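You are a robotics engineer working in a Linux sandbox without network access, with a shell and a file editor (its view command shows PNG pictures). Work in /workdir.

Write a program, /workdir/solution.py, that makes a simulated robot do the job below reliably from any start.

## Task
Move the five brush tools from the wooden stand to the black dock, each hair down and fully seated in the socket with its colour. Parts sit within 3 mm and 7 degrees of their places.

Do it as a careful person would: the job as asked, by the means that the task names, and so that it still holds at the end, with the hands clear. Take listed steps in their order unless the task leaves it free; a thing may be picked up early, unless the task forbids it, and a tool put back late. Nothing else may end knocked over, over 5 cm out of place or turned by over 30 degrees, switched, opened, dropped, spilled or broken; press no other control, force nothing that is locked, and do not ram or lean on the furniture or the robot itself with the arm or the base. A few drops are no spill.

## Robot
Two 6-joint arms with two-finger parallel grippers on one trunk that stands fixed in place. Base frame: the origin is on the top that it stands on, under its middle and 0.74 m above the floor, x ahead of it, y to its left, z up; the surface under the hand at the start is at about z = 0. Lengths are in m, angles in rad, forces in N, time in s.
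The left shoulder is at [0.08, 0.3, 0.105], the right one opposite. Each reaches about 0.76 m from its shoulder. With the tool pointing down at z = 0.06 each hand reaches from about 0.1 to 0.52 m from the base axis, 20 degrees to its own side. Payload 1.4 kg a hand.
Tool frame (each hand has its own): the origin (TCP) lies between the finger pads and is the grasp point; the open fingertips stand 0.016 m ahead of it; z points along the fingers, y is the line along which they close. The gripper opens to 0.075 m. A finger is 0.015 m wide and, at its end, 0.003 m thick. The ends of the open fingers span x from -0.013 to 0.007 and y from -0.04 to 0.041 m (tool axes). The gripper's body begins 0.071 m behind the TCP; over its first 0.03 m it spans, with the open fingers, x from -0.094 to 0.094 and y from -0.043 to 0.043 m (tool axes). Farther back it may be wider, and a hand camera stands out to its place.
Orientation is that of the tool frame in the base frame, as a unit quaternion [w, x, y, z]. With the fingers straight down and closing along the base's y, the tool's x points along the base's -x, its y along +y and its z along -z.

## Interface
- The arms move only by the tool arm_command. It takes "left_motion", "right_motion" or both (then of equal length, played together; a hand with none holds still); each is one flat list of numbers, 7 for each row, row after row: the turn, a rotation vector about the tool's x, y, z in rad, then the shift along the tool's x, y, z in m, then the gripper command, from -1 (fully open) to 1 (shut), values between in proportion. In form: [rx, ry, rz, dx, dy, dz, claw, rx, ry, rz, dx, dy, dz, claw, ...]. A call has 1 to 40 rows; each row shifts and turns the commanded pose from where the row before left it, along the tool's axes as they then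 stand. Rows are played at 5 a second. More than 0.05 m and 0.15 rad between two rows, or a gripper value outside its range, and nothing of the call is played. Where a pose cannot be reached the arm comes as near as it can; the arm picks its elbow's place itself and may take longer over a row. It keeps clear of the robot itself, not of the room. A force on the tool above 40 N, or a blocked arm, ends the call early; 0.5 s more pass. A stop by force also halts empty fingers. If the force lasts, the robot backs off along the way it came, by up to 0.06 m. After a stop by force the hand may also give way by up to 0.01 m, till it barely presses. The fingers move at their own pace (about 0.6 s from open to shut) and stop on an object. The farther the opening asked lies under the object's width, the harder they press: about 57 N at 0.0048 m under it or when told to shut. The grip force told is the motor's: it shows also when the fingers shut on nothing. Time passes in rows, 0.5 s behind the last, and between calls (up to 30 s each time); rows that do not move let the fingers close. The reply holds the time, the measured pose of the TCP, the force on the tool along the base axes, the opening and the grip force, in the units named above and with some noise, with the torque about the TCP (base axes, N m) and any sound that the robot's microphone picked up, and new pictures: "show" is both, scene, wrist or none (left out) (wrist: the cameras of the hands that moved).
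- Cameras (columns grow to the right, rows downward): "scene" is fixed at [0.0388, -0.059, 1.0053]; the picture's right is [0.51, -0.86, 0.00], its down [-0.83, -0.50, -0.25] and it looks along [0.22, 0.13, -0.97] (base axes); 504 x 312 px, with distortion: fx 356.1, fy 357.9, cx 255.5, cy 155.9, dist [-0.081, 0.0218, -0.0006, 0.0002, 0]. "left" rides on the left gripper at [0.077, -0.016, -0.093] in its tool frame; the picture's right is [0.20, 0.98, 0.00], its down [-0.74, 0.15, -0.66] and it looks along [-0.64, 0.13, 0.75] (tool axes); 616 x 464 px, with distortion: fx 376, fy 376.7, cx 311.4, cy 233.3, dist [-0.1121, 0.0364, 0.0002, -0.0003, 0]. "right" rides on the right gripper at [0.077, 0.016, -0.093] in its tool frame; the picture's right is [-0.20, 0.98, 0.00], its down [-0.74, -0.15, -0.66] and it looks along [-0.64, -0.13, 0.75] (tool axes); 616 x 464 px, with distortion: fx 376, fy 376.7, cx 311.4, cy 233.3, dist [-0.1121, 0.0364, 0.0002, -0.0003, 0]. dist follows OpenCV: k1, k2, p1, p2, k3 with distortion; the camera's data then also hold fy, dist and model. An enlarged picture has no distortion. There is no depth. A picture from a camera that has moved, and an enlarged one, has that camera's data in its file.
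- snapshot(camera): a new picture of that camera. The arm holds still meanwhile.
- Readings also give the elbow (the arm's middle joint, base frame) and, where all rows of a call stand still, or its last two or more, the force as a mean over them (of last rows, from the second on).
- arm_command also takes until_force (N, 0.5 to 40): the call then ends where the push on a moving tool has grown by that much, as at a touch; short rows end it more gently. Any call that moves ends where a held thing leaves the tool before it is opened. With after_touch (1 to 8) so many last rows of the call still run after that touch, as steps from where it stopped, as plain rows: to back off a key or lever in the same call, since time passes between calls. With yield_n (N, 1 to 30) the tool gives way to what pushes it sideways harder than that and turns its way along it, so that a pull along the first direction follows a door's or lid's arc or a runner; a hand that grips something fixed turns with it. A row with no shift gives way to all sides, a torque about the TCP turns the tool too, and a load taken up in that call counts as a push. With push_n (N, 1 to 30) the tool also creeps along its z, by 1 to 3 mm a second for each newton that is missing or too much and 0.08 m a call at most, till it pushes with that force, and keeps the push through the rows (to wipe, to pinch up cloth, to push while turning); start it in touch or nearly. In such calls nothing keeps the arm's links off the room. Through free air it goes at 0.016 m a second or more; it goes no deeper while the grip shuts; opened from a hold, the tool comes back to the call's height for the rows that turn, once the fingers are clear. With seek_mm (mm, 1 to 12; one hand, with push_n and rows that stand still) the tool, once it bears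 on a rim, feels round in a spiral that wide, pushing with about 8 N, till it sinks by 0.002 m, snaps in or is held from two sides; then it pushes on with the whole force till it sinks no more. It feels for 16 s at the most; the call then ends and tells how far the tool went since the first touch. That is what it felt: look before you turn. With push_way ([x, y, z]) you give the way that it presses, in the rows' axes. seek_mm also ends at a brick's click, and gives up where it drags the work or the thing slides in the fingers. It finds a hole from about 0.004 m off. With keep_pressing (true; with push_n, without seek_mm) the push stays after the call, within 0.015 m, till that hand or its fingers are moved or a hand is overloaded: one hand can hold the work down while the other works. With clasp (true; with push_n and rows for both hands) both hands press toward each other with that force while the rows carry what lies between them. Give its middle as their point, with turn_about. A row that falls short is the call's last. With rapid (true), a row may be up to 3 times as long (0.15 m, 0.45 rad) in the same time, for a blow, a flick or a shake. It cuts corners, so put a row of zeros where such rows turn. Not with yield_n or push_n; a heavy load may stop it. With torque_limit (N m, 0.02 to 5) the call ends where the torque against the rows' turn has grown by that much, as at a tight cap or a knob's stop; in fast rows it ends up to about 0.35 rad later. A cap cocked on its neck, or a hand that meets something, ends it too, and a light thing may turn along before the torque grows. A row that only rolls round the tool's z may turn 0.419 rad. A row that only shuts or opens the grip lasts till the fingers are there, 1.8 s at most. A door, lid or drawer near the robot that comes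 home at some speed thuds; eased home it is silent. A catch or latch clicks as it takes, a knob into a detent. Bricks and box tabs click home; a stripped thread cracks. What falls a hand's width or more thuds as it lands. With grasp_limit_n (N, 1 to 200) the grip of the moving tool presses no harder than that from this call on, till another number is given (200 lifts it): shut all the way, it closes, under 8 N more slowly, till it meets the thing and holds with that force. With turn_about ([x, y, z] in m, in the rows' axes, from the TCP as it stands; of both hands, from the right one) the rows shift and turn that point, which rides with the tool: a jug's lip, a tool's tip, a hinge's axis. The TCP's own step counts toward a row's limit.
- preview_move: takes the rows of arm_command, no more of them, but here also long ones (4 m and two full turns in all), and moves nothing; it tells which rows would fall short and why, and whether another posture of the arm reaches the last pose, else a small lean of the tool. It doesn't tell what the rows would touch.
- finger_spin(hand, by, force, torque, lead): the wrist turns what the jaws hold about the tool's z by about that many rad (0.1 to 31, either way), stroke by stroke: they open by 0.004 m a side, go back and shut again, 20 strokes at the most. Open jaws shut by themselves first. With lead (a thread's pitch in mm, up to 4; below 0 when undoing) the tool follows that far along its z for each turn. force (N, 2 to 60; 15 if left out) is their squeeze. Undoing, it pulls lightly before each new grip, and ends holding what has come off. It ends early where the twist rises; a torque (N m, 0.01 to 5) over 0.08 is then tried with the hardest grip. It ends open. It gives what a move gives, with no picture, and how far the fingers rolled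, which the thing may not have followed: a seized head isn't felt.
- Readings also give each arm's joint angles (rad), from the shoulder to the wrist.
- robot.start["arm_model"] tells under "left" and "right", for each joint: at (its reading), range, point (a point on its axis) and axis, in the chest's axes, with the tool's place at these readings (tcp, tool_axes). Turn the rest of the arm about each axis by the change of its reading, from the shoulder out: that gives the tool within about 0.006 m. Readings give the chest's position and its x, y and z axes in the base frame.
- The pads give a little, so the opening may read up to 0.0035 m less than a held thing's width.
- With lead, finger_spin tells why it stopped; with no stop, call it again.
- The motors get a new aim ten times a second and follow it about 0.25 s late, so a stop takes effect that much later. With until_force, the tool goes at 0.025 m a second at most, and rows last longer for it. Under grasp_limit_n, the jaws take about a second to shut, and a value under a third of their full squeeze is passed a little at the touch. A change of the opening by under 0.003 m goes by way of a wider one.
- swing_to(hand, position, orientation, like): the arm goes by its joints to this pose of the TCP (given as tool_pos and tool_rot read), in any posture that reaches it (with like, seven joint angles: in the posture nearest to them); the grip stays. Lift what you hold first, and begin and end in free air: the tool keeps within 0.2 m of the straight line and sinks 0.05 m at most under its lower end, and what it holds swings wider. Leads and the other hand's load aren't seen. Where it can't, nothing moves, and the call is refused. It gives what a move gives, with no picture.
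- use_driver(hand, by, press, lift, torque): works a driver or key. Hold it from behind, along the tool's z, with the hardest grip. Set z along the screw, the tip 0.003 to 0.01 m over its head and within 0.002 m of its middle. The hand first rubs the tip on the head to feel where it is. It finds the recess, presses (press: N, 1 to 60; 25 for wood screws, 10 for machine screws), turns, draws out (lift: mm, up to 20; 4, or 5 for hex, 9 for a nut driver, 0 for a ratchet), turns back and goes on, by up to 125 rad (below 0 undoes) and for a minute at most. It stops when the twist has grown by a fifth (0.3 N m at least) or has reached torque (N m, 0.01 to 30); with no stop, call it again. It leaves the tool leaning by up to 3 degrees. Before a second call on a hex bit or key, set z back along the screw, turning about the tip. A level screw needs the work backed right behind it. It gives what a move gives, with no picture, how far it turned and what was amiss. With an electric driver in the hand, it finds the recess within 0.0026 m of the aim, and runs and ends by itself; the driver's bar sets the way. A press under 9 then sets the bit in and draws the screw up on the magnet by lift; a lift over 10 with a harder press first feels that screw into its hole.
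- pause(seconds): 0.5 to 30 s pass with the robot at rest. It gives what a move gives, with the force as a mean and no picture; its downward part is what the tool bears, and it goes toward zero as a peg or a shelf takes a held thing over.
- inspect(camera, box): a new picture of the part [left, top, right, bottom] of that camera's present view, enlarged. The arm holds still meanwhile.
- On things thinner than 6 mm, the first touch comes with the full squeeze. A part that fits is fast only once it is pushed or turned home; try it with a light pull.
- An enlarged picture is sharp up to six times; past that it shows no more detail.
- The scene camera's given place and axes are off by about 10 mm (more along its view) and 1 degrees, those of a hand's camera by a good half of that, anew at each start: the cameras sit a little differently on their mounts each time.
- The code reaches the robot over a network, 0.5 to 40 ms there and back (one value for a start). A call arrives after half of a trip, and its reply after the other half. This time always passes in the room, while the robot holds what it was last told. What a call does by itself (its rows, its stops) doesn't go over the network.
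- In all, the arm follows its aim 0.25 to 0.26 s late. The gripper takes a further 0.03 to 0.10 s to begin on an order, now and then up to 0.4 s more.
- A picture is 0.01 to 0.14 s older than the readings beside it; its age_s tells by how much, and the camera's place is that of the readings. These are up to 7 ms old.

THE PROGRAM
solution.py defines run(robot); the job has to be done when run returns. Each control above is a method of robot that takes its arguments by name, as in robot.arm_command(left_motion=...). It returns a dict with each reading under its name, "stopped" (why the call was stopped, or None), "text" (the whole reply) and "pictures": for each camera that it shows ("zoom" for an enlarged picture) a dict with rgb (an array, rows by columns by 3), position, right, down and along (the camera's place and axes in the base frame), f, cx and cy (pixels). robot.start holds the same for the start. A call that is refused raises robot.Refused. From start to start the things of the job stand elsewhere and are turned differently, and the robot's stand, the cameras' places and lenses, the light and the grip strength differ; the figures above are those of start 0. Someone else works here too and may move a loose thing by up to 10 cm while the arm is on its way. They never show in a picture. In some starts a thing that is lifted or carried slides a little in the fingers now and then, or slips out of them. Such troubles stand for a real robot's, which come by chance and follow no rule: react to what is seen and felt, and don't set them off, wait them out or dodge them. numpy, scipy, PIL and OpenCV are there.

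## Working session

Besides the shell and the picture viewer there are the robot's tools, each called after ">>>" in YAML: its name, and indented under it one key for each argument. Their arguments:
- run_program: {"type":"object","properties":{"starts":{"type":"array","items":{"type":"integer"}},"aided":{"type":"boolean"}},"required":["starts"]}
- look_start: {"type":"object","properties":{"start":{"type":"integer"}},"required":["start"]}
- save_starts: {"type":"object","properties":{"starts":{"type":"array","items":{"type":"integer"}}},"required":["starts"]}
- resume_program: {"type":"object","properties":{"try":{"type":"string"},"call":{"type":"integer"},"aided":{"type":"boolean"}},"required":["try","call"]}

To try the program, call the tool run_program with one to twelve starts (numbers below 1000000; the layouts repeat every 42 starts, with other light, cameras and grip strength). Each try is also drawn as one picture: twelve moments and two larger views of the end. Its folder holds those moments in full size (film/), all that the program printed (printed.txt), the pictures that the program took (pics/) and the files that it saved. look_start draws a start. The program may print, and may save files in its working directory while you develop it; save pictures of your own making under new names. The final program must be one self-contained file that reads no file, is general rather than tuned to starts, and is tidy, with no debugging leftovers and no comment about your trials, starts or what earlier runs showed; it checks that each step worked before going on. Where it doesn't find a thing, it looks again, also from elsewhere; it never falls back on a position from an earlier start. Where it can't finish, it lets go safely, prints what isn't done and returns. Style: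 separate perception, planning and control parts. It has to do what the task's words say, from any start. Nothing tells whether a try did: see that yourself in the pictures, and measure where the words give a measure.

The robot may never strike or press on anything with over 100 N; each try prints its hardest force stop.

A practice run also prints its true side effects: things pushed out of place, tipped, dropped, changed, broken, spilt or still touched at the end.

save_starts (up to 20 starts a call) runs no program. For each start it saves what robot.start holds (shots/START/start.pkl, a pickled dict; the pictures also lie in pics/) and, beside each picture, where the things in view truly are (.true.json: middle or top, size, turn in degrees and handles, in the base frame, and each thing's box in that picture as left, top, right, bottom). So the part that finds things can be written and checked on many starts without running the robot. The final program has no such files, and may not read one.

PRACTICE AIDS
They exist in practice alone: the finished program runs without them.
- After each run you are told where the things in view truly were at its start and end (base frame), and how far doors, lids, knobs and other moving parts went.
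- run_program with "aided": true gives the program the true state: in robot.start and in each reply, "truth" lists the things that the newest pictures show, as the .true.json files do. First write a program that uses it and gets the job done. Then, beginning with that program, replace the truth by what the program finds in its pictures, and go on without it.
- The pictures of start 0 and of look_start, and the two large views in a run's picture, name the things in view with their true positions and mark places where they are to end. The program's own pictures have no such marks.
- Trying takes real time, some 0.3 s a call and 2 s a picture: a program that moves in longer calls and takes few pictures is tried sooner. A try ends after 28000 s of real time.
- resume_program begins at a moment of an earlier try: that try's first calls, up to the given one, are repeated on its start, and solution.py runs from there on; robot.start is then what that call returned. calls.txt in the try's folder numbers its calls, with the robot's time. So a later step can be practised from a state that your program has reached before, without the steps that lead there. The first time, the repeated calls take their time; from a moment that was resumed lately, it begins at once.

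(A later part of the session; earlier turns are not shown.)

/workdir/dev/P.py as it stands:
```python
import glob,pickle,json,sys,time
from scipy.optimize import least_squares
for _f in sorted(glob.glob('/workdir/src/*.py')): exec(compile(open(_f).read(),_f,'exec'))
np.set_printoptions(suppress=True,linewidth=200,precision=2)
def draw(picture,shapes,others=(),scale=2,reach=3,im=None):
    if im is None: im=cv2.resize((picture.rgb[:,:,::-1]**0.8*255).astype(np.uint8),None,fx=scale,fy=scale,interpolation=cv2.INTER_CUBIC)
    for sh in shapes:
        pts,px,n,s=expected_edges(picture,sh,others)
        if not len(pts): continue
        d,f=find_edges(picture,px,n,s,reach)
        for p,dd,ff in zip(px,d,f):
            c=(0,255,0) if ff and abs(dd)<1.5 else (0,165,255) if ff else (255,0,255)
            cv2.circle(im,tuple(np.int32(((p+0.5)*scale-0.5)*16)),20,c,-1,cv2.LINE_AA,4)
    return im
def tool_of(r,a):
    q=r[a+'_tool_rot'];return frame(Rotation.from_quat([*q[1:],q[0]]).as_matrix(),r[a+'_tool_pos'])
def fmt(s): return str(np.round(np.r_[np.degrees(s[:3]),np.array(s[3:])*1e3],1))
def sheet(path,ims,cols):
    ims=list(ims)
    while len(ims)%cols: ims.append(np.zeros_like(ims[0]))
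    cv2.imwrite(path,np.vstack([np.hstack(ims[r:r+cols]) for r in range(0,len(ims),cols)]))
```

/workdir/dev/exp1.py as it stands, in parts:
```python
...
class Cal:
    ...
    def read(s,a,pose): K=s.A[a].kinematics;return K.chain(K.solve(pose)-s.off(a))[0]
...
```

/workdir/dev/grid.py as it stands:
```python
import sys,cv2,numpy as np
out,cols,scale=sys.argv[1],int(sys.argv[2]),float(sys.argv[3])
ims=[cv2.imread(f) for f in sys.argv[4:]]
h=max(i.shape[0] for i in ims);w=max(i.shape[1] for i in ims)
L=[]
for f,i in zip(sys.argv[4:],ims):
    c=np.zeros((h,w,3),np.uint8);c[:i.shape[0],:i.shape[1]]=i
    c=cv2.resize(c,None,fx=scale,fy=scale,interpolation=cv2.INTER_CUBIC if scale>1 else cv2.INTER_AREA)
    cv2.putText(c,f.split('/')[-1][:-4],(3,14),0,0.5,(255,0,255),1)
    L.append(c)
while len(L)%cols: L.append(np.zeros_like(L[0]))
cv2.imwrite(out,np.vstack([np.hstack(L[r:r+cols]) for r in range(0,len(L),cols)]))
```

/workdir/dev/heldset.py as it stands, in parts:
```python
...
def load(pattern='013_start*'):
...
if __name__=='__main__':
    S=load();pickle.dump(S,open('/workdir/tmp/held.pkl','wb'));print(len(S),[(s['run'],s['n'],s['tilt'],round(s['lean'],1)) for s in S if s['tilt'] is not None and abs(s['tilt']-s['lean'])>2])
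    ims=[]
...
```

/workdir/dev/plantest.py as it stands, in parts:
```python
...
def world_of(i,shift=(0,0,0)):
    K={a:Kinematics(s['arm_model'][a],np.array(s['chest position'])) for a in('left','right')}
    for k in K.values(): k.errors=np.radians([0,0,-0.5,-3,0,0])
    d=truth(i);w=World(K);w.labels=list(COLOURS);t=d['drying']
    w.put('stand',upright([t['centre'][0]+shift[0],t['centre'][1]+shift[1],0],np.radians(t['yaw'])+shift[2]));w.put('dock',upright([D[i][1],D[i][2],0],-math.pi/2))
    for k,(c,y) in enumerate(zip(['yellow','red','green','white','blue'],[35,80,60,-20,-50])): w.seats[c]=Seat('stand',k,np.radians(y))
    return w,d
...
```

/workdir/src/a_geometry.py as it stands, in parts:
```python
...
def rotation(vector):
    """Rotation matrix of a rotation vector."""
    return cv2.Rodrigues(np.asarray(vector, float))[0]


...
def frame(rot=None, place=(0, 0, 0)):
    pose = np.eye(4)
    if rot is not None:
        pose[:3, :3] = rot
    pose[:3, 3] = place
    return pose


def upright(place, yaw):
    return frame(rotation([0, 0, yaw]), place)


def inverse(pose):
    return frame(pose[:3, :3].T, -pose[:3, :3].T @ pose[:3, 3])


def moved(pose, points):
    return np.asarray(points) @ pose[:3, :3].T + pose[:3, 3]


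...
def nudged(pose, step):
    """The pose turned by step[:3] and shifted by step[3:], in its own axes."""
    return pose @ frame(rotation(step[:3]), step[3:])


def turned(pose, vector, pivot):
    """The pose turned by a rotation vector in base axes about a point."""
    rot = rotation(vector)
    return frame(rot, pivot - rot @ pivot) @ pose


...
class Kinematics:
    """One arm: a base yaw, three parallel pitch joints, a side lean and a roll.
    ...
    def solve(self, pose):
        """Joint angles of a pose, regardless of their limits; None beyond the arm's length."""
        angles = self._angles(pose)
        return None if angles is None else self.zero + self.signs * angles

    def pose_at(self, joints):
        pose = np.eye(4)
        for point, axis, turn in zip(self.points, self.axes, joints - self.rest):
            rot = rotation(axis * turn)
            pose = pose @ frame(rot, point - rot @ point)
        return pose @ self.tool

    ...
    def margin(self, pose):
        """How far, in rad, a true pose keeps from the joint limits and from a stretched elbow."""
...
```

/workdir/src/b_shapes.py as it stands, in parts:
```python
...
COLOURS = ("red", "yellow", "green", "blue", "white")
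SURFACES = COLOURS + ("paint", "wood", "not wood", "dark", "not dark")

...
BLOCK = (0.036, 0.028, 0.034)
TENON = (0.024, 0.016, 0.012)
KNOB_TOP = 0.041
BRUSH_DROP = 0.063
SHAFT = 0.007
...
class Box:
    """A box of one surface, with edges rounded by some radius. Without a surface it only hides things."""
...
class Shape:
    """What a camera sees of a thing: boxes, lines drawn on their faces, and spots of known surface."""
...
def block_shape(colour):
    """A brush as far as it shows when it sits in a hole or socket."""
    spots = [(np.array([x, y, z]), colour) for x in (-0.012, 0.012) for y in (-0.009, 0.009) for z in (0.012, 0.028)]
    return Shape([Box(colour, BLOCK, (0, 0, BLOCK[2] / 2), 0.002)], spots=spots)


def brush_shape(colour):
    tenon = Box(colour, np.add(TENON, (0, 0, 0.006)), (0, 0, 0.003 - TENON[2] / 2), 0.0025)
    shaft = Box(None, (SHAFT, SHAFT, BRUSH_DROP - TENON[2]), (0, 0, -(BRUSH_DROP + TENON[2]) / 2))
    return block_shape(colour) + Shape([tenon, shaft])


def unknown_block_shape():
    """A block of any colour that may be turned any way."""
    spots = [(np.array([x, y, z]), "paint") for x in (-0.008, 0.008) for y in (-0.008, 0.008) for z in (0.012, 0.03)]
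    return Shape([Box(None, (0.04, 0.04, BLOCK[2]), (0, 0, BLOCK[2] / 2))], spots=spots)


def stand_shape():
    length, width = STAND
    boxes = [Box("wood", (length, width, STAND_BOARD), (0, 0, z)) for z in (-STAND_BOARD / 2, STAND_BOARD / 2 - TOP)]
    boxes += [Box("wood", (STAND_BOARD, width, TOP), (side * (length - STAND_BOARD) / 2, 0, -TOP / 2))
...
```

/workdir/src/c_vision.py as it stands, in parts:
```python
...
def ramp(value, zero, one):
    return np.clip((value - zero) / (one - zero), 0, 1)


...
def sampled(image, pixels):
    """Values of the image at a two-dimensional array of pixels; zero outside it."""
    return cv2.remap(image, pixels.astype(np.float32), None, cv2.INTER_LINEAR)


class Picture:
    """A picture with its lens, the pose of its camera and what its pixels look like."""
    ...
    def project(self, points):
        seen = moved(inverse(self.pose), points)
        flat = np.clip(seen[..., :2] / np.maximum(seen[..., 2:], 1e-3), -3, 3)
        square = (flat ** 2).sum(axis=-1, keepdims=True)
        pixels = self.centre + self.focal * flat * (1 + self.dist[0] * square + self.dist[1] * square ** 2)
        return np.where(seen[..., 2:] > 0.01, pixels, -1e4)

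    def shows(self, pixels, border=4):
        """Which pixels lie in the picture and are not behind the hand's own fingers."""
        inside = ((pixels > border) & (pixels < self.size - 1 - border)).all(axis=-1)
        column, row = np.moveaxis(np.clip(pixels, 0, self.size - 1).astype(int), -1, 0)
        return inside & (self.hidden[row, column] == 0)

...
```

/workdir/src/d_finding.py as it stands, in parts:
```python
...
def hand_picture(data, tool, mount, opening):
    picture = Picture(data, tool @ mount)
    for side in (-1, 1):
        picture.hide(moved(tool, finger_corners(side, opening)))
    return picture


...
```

```bash
cd /workdir/runs/013_start7; python3 ../../dev/grid.py /workdir/tmp/g.png 3 0.85 o011.jpg o013.jpg o015.jpg o018.jpg o020.jpg o027.jpg
```

```text
(no output)
```

View /workdir/tmp/g.png

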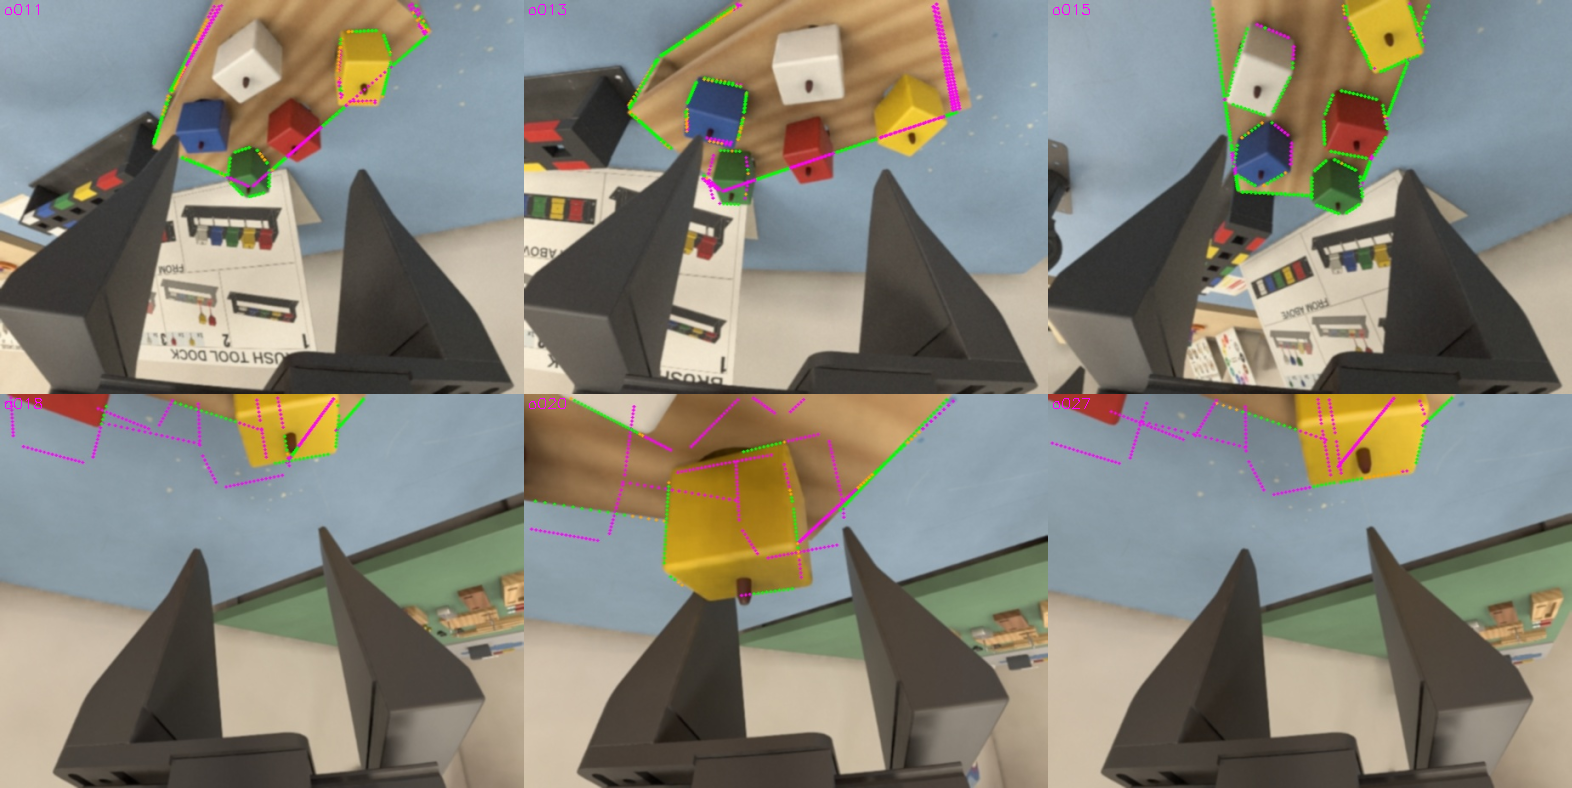

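```bash
cd /workdir/runs; ls 013_start4/pics | head; python3 ../dev/grid.py /workdir/tmp/g.png 3 1.0 013_start4/pics/*scene*.png 013_start1/pics/*005*scene*.png
```

```text
000_left.json
000_left.png
000_right.json
000_right.png
000_scene.json
000_scene.png
002_left.json
002_left.png
005_right.json
005_right.png[ WARN:0@0.042] global loadsave.cpp:275 findDecoder imread_('013_start1/pics/*005*scene*.png'): can't open/read file: check file path/integrity
Traceback (most recent call last):
  File "/workdir/runs/../dev/grid.py", line 4, in <module>
    h=max(i.shape[0] for i in ims);w=max(i.shape[1] for i in ims)
  File "/workdir/runs/../dev/grid.py", line 4, in <genexpr>
    h=max(i.shape[0] for i in ims);w=max(i.shape[1] for i in ims)
          ^^^^^^^
AttributeError: 'NoneType' object has no attribute 'shape'
```

View /workdir/tmp/g.png

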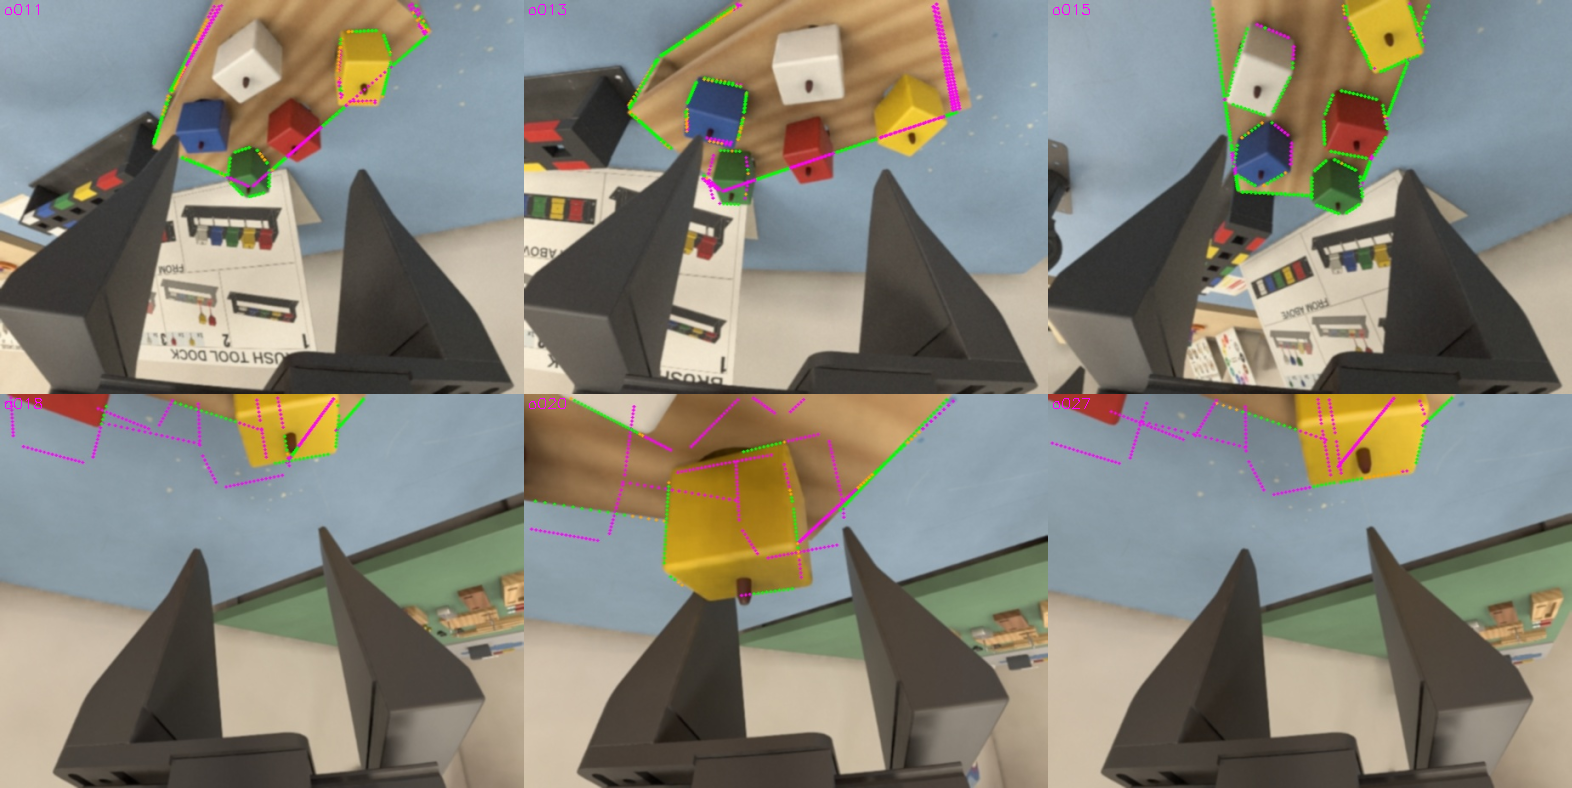

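```bash
cd /workdir/runs; python3 ../dev/grid.py /workdir/tmp/g.png 3 1.0 013_start4/pics/*scene*.png $(ls 013_start1/pics/*scene*.png | sed -n 2p)
```

```text
(no output)
```

View /workdir/tmp/g.png

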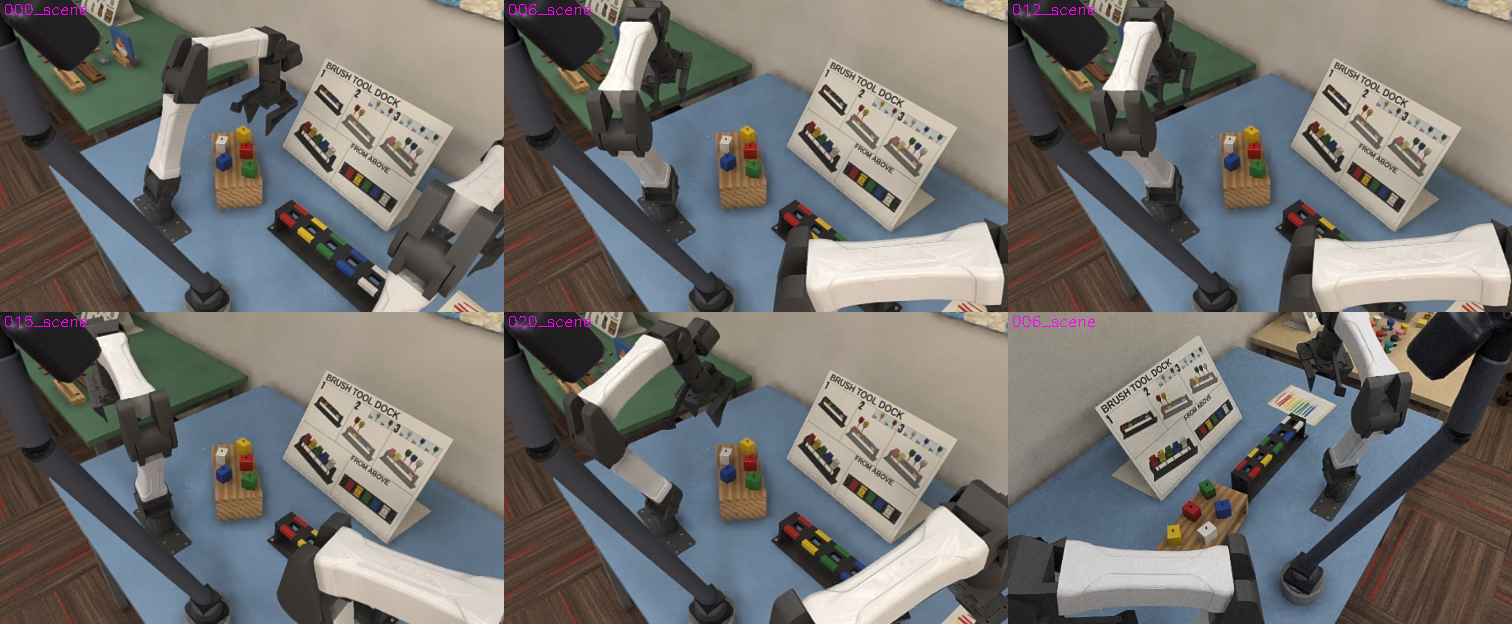

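```bash
cd /workdir/dev; cat > cams.py <<'E'
from P import *
for i in range(50):
    s=pickle.load(open(f'/workdir/shots/{i}/start.pkl','rb'));p=s['pictures']['scene']
    print(i,np.round(p['position'],2),np.round(p['along'],2),round(p['f']),end=' | ' if i%2==0 else '\n')
K=Kinematics(s['arm_model']['left'],np.array(s['chest position']));print(K.points,K.wrist,K.lengths,K.shoulder,K.wrist_in_tool,K.rest,K.zero,K.signs)
E
python3 cams.py
```

```text
0 [ 0.04 -0.06  1.01] [ 0.22  0.13 -0.97] 356 | 1 [-0.16  0.4   0.83] [ 0.39 -0.57 -0.73] 390
2 [ 0.15 -0.07  0.99] [ 0.15  0.07 -0.99] 307 | 3 [-0.02  0.03  1.31] [ 0.29 -0.02 -0.96] 390
4 [-0.2  -0.39  0.79] [ 0.48  0.58 -0.66] 390 | 5 [-0.    0.01  1.07] [ 0.21 -0.05 -0.98] 374
6 [ 0.03 -0.09  1.02] [ 0.22  0.12 -0.97] 390 | 7 [-0.04  0.33  0.92] [ 0.31 -0.48 -0.82] 342
8 [-0.02  0.13  1.02] [ 0.26 -0.11 -0.96] 341 | 9 [0.01 0.1  1.  ] [ 0.29 -0.18 -0.94] 371
10 [ 0.09 -0.22  0.96] [ 0.28  0.27 -0.92] 299 | 11 [-0.14  0.35  0.91] [ 0.4  -0.46 -0.79] 384
12 [-0.27  0.29  0.62] [ 0.73 -0.46 -0.51] 390 | 13 [ 0.   -0.07  1.05] [ 0.21  0.01 -0.98] 325
14 [-0.07  0.01  0.63] [ 0.63  0.1  -0.77] 257 | 15 [-0.04 -0.05  1.01] [ 0.32  0.13 -0.94] 377
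16 [0.07 0.04 1.  ] [ 0.24  0.05 -0.97] 353 | 17 [-0.07  0.14  1.27] [ 0.35 -0.15 -0.93] 390
18 [ 0.08 -0.41  1.04] [ 0.2   0.32 -0.93] 350 | 19 [-0.11 -0.01  1.05] [ 0.29 -0.   -0.96] 390
20 [0.02 0.66 0.47] [ 0.37 -0.86 -0.35] 390 | 21 [-0.38  0.37  0.71] [ 0.69 -0.47 -0.55] 390
22 [ 0.06 -0.15  1.  ] [ 0.24  0.23 -0.94] 329 | 23 [ 0.11 -0.21  1.07] [ 0.16  0.1  -0.98] 358
24 [ 0.12 -0.13  0.99] [ 0.18  0.17 -0.97] 294 | 25 [-0.25  0.41  0.65] [ 0.63 -0.58 -0.52] 390
26 [-0.43  0.28  0.71] [ 0.76 -0.33 -0.55] 390 | 27 [ 0.05 -0.16  0.95] [ 0.28  0.17 -0.94] 333
28 [-0.08 -0.01  0.62] [ 0.55 -0.04 -0.84] 267 | 29 [0.08 0.02 1.  ] [ 0.2  -0.   -0.98] 390
30 [ 0.05 -0.54  0.86] [ 0.31  0.56 -0.77] 310 | 31 [-0.05  0.1   1.  ] [ 0.33 -0.14 -0.93] 390
32 [ 0.08 -0.91  0.42] [ 0.16  0.93 -0.33] 390 | 33 [0.07 0.53 0.81] [ 0.17 -0.67 -0.73] 334
34 [-0.01 -0.21  1.06] [ 0.3   0.07 -0.95] 390 | 35 [ 0.03 -0.03  1.01] [ 0.3   0.04 -0.95] 390
36 [-0.18 -0.29  1.39] [ 0.31  0.12 -0.94] 390 | 37 [-0.05 -0.15  0.98] [ 0.32  0.25 -0.91] 390
38 [-0.23  1.55  1.46] [ 0.26 -0.75 -0.61] 390 | 39 [0.02 0.04 1.04] [ 0.25 -0.1  -0.96] 377
40 [-0.47 -0.92  1.28] [ 0.48  0.55 -0.68] 390 | 41 [-0.03  0.21  0.97] [ 0.26 -0.25 -0.93] 310
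42 [ 0.06 -0.06  1.01] [ 0.2   0.13 -0.97] 350 | 43 [-0.15  0.1   1.36] [ 0.29 -0.11 -0.95] 390
44 [ 0.   -0.02  0.94] [ 0.37  0.01 -0.93] 390 | 45 [0.16 0.2  0.96] [ 0.16 -0.24 -0.96] 329
46 [ 0.03 -0.23  0.98] [ 0.23  0.41 -0.88] 390 | 47 [-0.14  0.03  1.02] [ 0.36 -0.08 -0.93] 390
48 [-0.09  0.43  0.82] [ 0.38 -0.56 -0.74] 368 | 49 [0.02 0.02 1.04] [ 0.22 -0.04 -0.97] 390
[[0.06 0.3  0.06]
 [0.08 0.3  0.1 ]
 [0.19 0.3  0.34]
 [0.44 0.3  0.37]
 [0.48 0.3  0.3 ]
 [0.44 0.3  0.26]] [0.44 0.3  0.3 ] [0.26 0.25 0.07] (np.float64(0.020000249998437532), np.float64(0.105)) [-0.04  0.   -0.17] [0.   0.44 1.26 1.45 1.57 0.01] [0.   1.57 0.24 1.33 1.57 0.  ] [-1.  1.  1.  1.  1. -1.]
```

```bash
cd /workdir/dev; cat > vp.py <<'E'
from plantest import *
def viewpoints(kinematics, mount, target, distance):
    options=[]
    for turn,half,lx,ly in itertools.product((0,-0.3,0.3,-0.6,0.6),(0,math.pi),*[np.arange(-0.75,0.76,0.15)]*2):
        sight=turned(target@upright((0,0,0),turn+half)@frame(np.diag([1.,-1,-1])),[lx,ly,0],target[:3,3])
        tool=sight@frame(rotation([-0.2,0,0]),(0,0,-distance))@inverse(mount)
        m=kinematics.margin(tool)
        if m>0.12: options.append((lx*lx+ly*ly+0.5*turn*turn,turn,half,lx,ly,m,tool))
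    return sorted(options,key=lambda o:o[0])
w,d=world_of(0)
for side,T,dist in[('left',(0.28,0.15,-90),0.4),('left',(0.28,0.15,-90),0.5),('left',(0.28,0.0,-90),0.5),('right',(0.28,-0.15,-90),0.45),('left',(0.3,0.28,-123),0.28),('left',(0.2,0.03,-127),0.28),('left',(0.21,0.187,-86),0.28),('left',(0.39,0.17,-89),0.28),('left',(0.307,0.054,-54),0.28),('right',(0.275,-0.28,-90),0.3),('right',(0.325,-0.18,-90),0.3),('right',(0.275,-0.08,-90),0.3)]:
    K=w.kinematics[side];o=viewpoints(K,MOUNTS[side],upright((*T[:2],TOP),np.radians(T[2])),dist)
    print(side,T,dist,len(o))
    for x in o[:2]: print('   ',np.array(x[:6]),'tcp',x[6][:3,3],'z',x[6][:3,2],'q',K.solve(x[6]))
E
python3 vp.py
```

```text
left (0.28, 0.15, -90) 0.4 0
left (0.28, 0.15, -90) 0.5 0
left (0.28, 0.0, -90) 0.5 0
right (0.28, -0.15, -90) 0.45 0
left (0.3, 0.28, -123) 0.28 6
    [ 0.11  0.    0.    0.15 -0.3   0.13] tcp [0.23 0.27 0.23] z [ 0.66 -0.15 -0.74] q [-0.5  -0.99  2.22  1.32  1.11  1.93]
    [ 0.23 -0.3   0.    0.3  -0.3   0.18] tcp [0.24 0.25 0.23] z [ 0.57 -0.12 -0.81] q [-0.16 -0.87  2.12  1.3   1.36  1.86]
left (0.2, 0.03, -127) 0.28 46
    [ 0.22  0.3   0.   -0.3  -0.3   0.17] tcp [0.13 0.08 0.22] z [ 0.69 -0.39 -0.61] q [ 2.01 -0.49  2.22  1.31  2.48 -1.68]
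    [ 0.27  0.3   0.   -0.45 -0.15  0.12] tcp [0.16 0.11 0.22] z [ 0.58 -0.51 -0.63] q [ 1.85 -0.81  2.35  1.13  2.34 -1.94]
left (0.21, 0.187, -86) 0.28 0
left (0.39, 0.17, -89) 0.28 40
    [ 0.27  0.6   0.    0.   -0.3   0.2 ] tcp [0.33 0.16 0.23] z [ 0.64  0.29 -0.71] q [ 1.   -0.15  1.86  1.28  2.34 -1.73]
    [ 0.27  0.3   0.    0.15 -0.45  0.15] tcp [0.3  0.14 0.21] z [ 0.79  0.26 -0.55] q [ 1.18 -0.23  2.12  1.14  2.56 -1.91]
left (0.307, 0.054, -54) 0.28 161
    [ 0.16 -0.3   0.   -0.3  -0.15  0.28] tcp [0.26 0.09 0.23] z [ 0.59 -0.09 -0.8 ] q [ 1.24 -0.3   1.9   1.21  2.13 -1.78]
    [ 0.16 -0.3   0.   -0.15 -0.3   0.14] tcp [0.24 0.07 0.23] z [ 0.71  0.04 -0.71] q [ 1.44 -0.11  1.84  1.34  2.35 -1.54]
right (0.275, -0.28, -90) 0.3 0
right (0.325, -0.18, -90) 0.3 5
    [ 0.45 -0.3   0.    0.45 -0.45  0.2 ] tcp [ 0.23 -0.25  0.22] z [ 0.81  0.19 -0.56] q [ 1.33 -1.14  2.42  1.28  2.4  -1.82]
    [ 0.47 -0.6   0.    0.45 -0.3   0.17] tcp [ 0.25 -0.24  0.24] z [ 0.66  0.09 -0.75] q [ 0.85 -0.85  2.16  1.23  2.02 -1.89]
right (0.275, -0.08, -90) 0.3 29
    [ 0.18  0.    0.    0.3  -0.3   0.16] tcp [ 0.2  -0.13  0.24] z [ 0.73  0.23 -0.65] q [ 1.64 -0.62  2.17  1.32  2.4  -1.74]
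    [ 0.27 -0.3   0.    0.45 -0.15  0.22] tcp [ 0.23 -0.15  0.24] z [ 0.6   0.23 -0.77] q [ 1.31 -0.64  2.06  1.27  2.12 -1.73]
```

```bash
cd /workdir/dev; cat > vp2.py <<'E'
from plantest import *
w,d=world_of(0);K=w.kinematics['left'];mount=MOUNTS['left']
data=s['pictures']['left'];pic=hand_picture(data,np.eye(4),mount,0.075)
cv2.imwrite('/workdir/tmp/h.png',np.uint8(pic.rgb[:,:,::-1]*255*(1-0.5*pic.hidden[:,:,None])))
pts=np.array([(x,y,TOP) for x in np.arange(0.1,0.47,0.02) for y in np.arange(-0.1,0.41,0.02)])
def cover(q):
    tool=K.pose_at(q);m=K.margin(tool)
    pic.pose=tool@mount;ray=pts-pic.eye;dist=np.linalg.norm(ray,axis=1);c=-ray[:,2]/dist
    return (pic.shows(pic.project(pts))*ramp(c,0.4,0.8)).mean()-5*max(0,0.15-m)-5*max(0,0.3-tool[2,3])-5*max(0,0.15-tool[0,3])
from scipy.optimize import differential_evolution
for seed in range(4):
    r=differential_evolution(lambda q:-cover(q),list(zip(K.low+.15,K.high-.15)),seed=seed,maxiter=60,popsize=12,polish=False)
    t=K.pose_at(r.x);c=t@mount;print(-r.fun,r.x,'tcp',t[:3,3],'z',t[:3,2],'eye',c[:3,3],'along',c[:3,2],'right',c[:3,0])
E
python3 vp2.py
```

```text
0.6816233433334807 [ 1.24 -0.82  1.9   1.33  2.42 -1.89] tcp [0.25 0.23 0.35] z [ 0.85 -0.18 -0.49] eye [0.2  0.29 0.44] along [ 0.32 -0.52 -0.79] right [ 0.18 -0.78  0.59]
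0.7996469164361194 [ 0.26 -0.7   1.75  1.32  1.09  1.9 ] tcp [0.21 0.14 0.34] z [ 0.47 -0.6  -0.64] eye [0.16 0.14 0.45] along [ 0.42  0.04 -0.9 ] right [-0.88 -0.23 -0.42]
0.7998950910623328 [ 0.24 -0.75  1.77  1.33  1.08  1.9 ] tcp [0.2  0.15 0.35] z [ 0.5  -0.61 -0.62] eye [0.14 0.14 0.46] along [ 0.45  0.04 -0.89] right [-0.86 -0.25 -0.44]
0.8024881687945682 [ 0.25 -0.68  1.75  1.33  1.08  1.89] tcp [0.21 0.14 0.34] z [ 0.46 -0.61 -0.65] eye [0.16 0.14 0.45] along [ 0.41  0.04 -0.91] right [-0.88 -0.23 -0.41]
```

```bash
cd /workdir/dev; cat > t5.py <<'E'
from P import *
S=pickle.load(open('/workdir/tmp/held.pkl','rb'))
print([(k,s['run'][9:],s['n'],s['c'][0],s['tilt'],round(s['lean'],1)) for k,s in enumerate(S) if s['tilt'] is not None and abs(s['tilt']-s['lean'])>1.5])
ims=[]
for k in map(int,sys.argv[1:]):
    s=S[k];p=Picture(s['data'],s['mount']);G=s['G']
    c=p.project(moved(G,[0,0,0]));im=np.uint8((np.float32(s['data']['rgb'])/255)[:,:,::-1]**0.8*255);im=cv2.resize(im,None,fx=2,fy=2,interpolation=cv2.INTER_CUBIC)
    x=int(c[0]*2);im=im[40:700,x-130:x+130].copy();cv2.putText(im,str(k),(5,20),0,0.7,(255,0,255),2);ims.append(im)
sheet('/workdir/tmp/g.png',ims,6)
E
python3 t5.py 0 12 22 33 45 52
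```

```text
[(41, '5', 22, 'y', 2, np.float64(0.2)), (47, '5', 65, 'g', 3, np.float64(1.5)), (52, '5', 111, 'b', 3, np.float64(0.1)), (54, '6', 21, 'y', 5, np.float64(3.2)), (57, '6', 41, 'r', 6, np.float64(3.4)), (63, '6', 105, 'b', 6, np.float64(0.1)), (64, '6', 108, 'b', 5, np.float64(0.9))]
```

View /workdir/tmp/g.png

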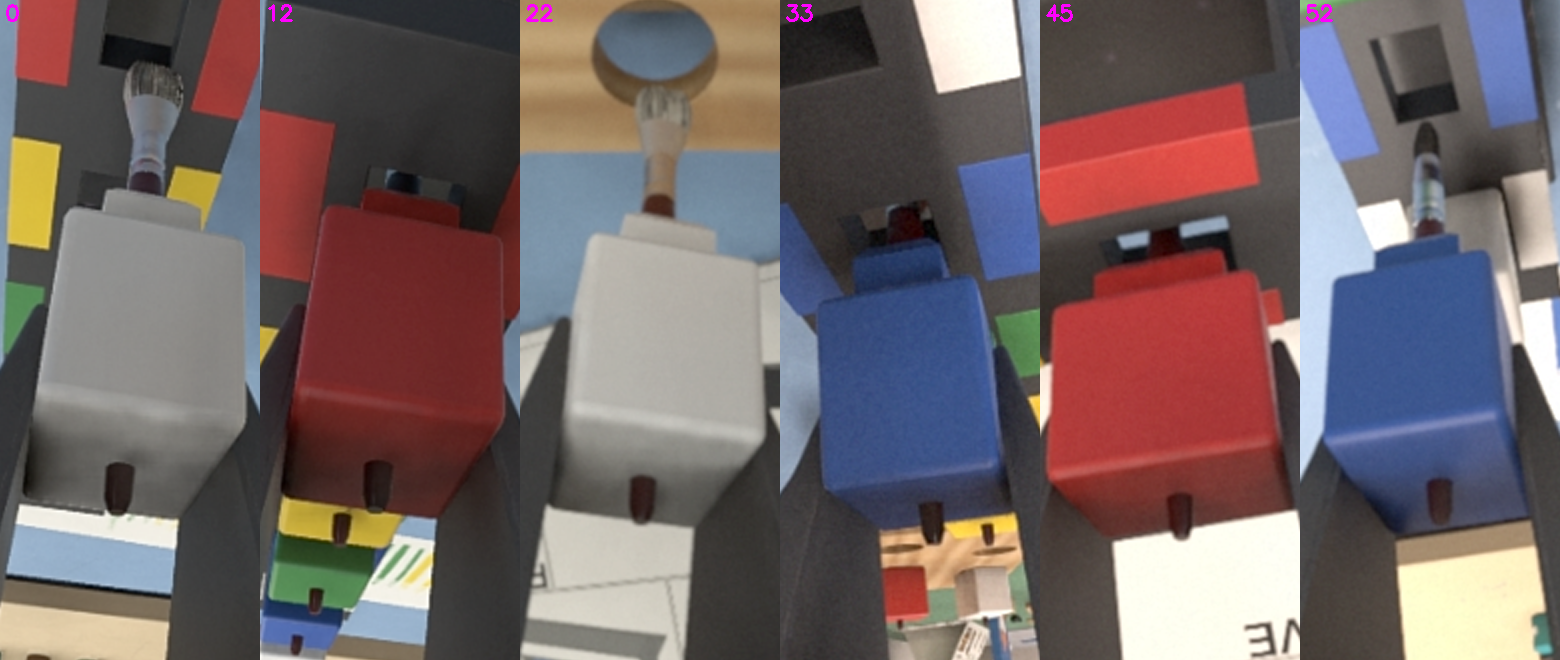

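```bash
cd /workdir; cp -r src tmp/src_013; python3 - <<'E'
import re
p='src/b_shapes.py';s=open(p).read()
s=s.replace('''"dark", "not dark")''','''"dark", "not dark", "any")''',1)
s=s.replace('''KNOB_TOP = 0.041
''','''KNOB = 0.0036
KNOB_TOP = 0.041
FERRULE_DROP = 0.028
''')
old=s[s.index('def brush_shape'):s.index('def unknown_block_shape')]
new='''def brush_shape(colour):
    """A whole brush. The short lines across its sides tell how it leans toward or away from the eye."""
    tenon = Box(colour, np.add(TENON, (0, 0, 0.006)), (0, 0, 0.003 - TENON[2] / 2), 0.0025)
    shaft = Box(None, (SHAFT, SHAFT, BRUSH_DROP - TENON[2]), (0, 0, -(BRUSH_DROP + TENON[2]) / 2))
    up, lines = np.array([0, 0, 1.0]), []
    for axis, side in itertools.product((0, 1), (-1, 1)):
        front, across, half = side * np.eye(3)[axis], np.eye(3)[1 - axis], BLOCK[axis] / 2
        for forward, height, width in ((0.0004 - half, BLOCK[2] - 0.0002, 0.02), (KNOB / 2, BLOCK[2], 0.002),
                                       (0, KNOB_TOP, 0.002), (SHAFT / 2, -FERRULE_DROP, 0.003), (0, -BRUSH_DROP, 0.002)):
            middle = forward * front + height * up
            lines.append((middle - across * width / 2, middle + across * width / 2, up, "any", front))
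    return block_shape(colour) + Shape([tenon, shaft], lines)


'''
s=s.replace(old,new);open(p,'w').write(s)
E
cat > dev/t6.py <<'E'
from P import *
# measure where the cross features really are, relative to the model at the grasp-time pose
S=pickle.load(open('/workdir/tmp/held.pkl','rb'));out={}
for k,s in enumerate(S):
    if k in(52,53,57,58,63,64): continue
    p=Picture(s['data'],s['mount']);G=s['G']
    e=moved(inverse(G),p.eye);ax=int(abs(e[1])>abs(e[0]));f=np.eye(3)[ax]*np.sign(e[ax]);l=np.cross([0,0,1],f);h=BLOCK[ax]/2
    row=[]
    for name,pt,wd in[('tip',(0,0,-.063),.002),('junc',(0,0,-.028)+f*.0035,.003),('tenon',(0,0,-.012+.0007)+f*(TENON[ax]/2-.0007),.008),('bottom',(0,0,.0005)+f*(h-.0005),.02),('ridge',(0,0,.0334)+f*(h-.0006),.02),('kbase',(0,0,.034)+f*.0018,.002),('ktop',(0,0,.041),.002),('back',(0,0,.0338)-f*(h-.0004),.02)]:
        pts=moved(G,np.array(pt)+np.linspace(-.5,.5,7)[:,None]*wd*l);px=p.project(pts);t=px[-1]-px[0];n=np.array([t[1],-t[0]])/np.linalg.norm(t);n*=np.sign(n[1])
        st=np.arange(-7,7.01,.25);c=sampled(p.rgb,px[:,None]+st[:,None]*n);g=np.median(np.linalg.norm(c[:,4:]-c[:,:-4],axis=2),axis=0);j=g.argmax()
        out.setdefault(name,[]).append((st[j+2],g[j],COLOURS.index(s['c']),s['tilt'] or 0,moved(s['tool']@G,[0,0,0])[2]))
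for n,v in out.items():
    v=np.array(v)
    if n in('tip','junc'): v=v[v[:,4]>0.13]
    print(n,len(v),'pct',np.percentile(v[:,0],[10,25,50,75,90]),'grad',np.percentile(v[:,1],[10,50,90]),'by colour',[float(np.median(v[v[:,2]==c,0])) for c in range(5)])
E
cd dev; python3 t6.py
```

```text
tip 38 pct [-4.92 -2.94 -1.75  0.    0.9 ] grad [0.04 0.07 0.11] by colour [-1.75, -0.25, -2.5, -0.25, -2.0]
junc 38 pct [2.67 3.5  4.75 5.5  6.  ] grad [0.13 0.16 0.19] by colour [5.75, 5.0, 4.25, 5.875, 4.0]
tenon 69 pct [-3.3  -2.25 -1.5   0.5   1.5 ] grad [0.05 0.11 0.21] by colour [0.0, -2.75, -1.5, 1.0, -1.25]
bottom 69 pct [-1.    0.    1.    2.25  3.6 ] grad [0.03 0.05 0.11] by colour [1.0, 1.5, 0.5, 2.0, 1.125]
ridge 69 pct [0.95 1.75 3.25 4.5  5.5 ] grad [0.03 0.05 0.08] by colour [3.625, 2.0, 3.75, 2.25, 3.375]
kbase 69 pct [-1.5 -1.   0.   1.   2.6] grad [0.04 0.08 0.17] by colour [0.75, 0.0, -0.25, 1.25, -0.25]
ktop 69 pct [-0.75  0.5   1.5   3.    5.  ] grad [0.14 0.28 0.41] by colour [2.0, -0.25, 1.75, 0.75, 1.5]
back 69 pct [-1.5  -0.75  0.    2.    4.55] grad [0.07 0.21 0.39] by colour [-0.25, 0.125, -0.5, 0.75, 1.0]
```

```bash
cd /workdir/dev; cat > t6.py <<'E'
from P import *
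S=pickle.load(open('/workdir/tmp/held.pkl','rb'));rows=[]
names='tip junc tenon bottom ridge kbase ktop back'.split()
for k,s in enumerate(S):
    if k in(52,53,57,58,63,64): continue
    p=Picture(s['data'],s['mount']);G=s['G'];high=moved(s['tool']@G,[0,0,0])[2]>0.13
    e=moved(inverse(G),p.eye);ax=int(abs(e[1])>abs(e[0]));f=np.eye(3)[ax]*np.sign(e[ax]);l=np.cross([0,0,1],f);h=BLOCK[ax]/2
    for j,(pt,wd) in enumerate([((0,0,-.0635),.002),((0,0,-.0255)+f*.0035,.003),((0,0,-.012+.0007)+f*(TENON[ax]/2-.0007),.008),((0,0,.0005)+f*(h-.0005),.02),((0,0,.034)+f*(h-.0006),.02),((0,0,.034)+f*.0018,.002),((0,0,.0412),.002),((0,0,.0338)-f*(h-.0004),.02)]):
        if j<2 and not high: continue
        pts=moved(G,np.array(pt)+np.linspace(-.5,.5,7)[:,None]*wd*l);px=p.project(pts);t=px[-1]-px[0];n=np.array([t[1],-t[0]])/np.linalg.norm(t);n*=np.sign(n[1])
        st=np.arange(-7,7.01,.25);c=sampled(p.rgb,px[:,None]+st[:,None]*n);g=np.median(np.linalg.norm(c[:,4:]-c[:,:-4],axis=2),axis=0);m=g.argmax()
        J=[((p.project(moved(nudged(np.eye(4),1e-5*np.eye(6)[a]),pts[3]))-px[3])@n)/1e-5 for a in(1,3,5)]
        up=((p.project(pts[3]+1e-5*G[:3,2])-px[3])@n)/1e-5
        rows.append((k,j,st[m+2],*J,up,COLOURS.index(s['c']),high))
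R=np.array(rows);ks=sorted(set(R[:,0]));idx=np.array([ks.index(k) for k in R[:,0]]);j=R[:,1].astype(int)
sc=np.array([0.01745,1e-3,1e-3])
def res(x):
    P_=x[8:].reshape(-1,3);return np.r_[R[:,2]-(R[:,3:6]*sc*P_[idx]).sum(1)-R[:,6]*1e-3*x[j],0.5*P_.ravel()]
r=least_squares(res,np.zeros(8+3*len(ks)),loss='soft_l1',f_scale=0.5);e=res(r.x)[:len(R)]
for a,n in enumerate(names): print(n,'dz %.2f'%r.x[a],'abs res pct',np.percentile(abs(e[j==a]),[50,75,90,97]),'by colour',np.array([np.median(e[(j==a)&(R[:,7]==c)]) for c in range(5)]))
P_=r.x[8:].reshape(-1,3);print(P_.std(0),np.abs(P_).max(0))
E
python3 t6.py
```

```text
tip dz -0.12 abs res pct [0.28 0.71 3.58 5.58] by colour [ 0.35  0.1  -0.19  0.05  0.16]
junc dz 0.11 abs res pct [0.28 0.52 0.66 2.35] by colour [-0.   -0.03  0.26 -0.1  -0.15]
tenon dz -0.44 abs res pct [0.34 0.84 1.5  2.41] by colour [ 0.33 -0.54  0.02  0.52  0.  ]
bottom dz 0.43 abs res pct [0.45 0.63 1.15 2.  ] by colour [-0.5   0.44  0.13 -0.43  0.02]
ridge dz 0.33 abs res pct [0.25 0.47 1.1  1.52] by colour [ 0.1  -0.01 -0.35 -0.02  0.15]
kbase dz 0.02 abs res pct [0.32 0.65 1.12 2.61] by colour [-0.05  0.53 -0.03  0.55 -0.4 ]
ktop dz 0.24 abs res pct [0.41 0.94 1.91 2.48] by colour [ 0.24 -0.96  0.3  -0.45  0.12]
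back dz 0.10 abs res pct [0.3  0.7  1.46 2.24] by colour [-0.42  0.2  -0.12 -0.11 -0.04]
[0.99 0.84 0.93] [4.44 2.02 3.24]
```

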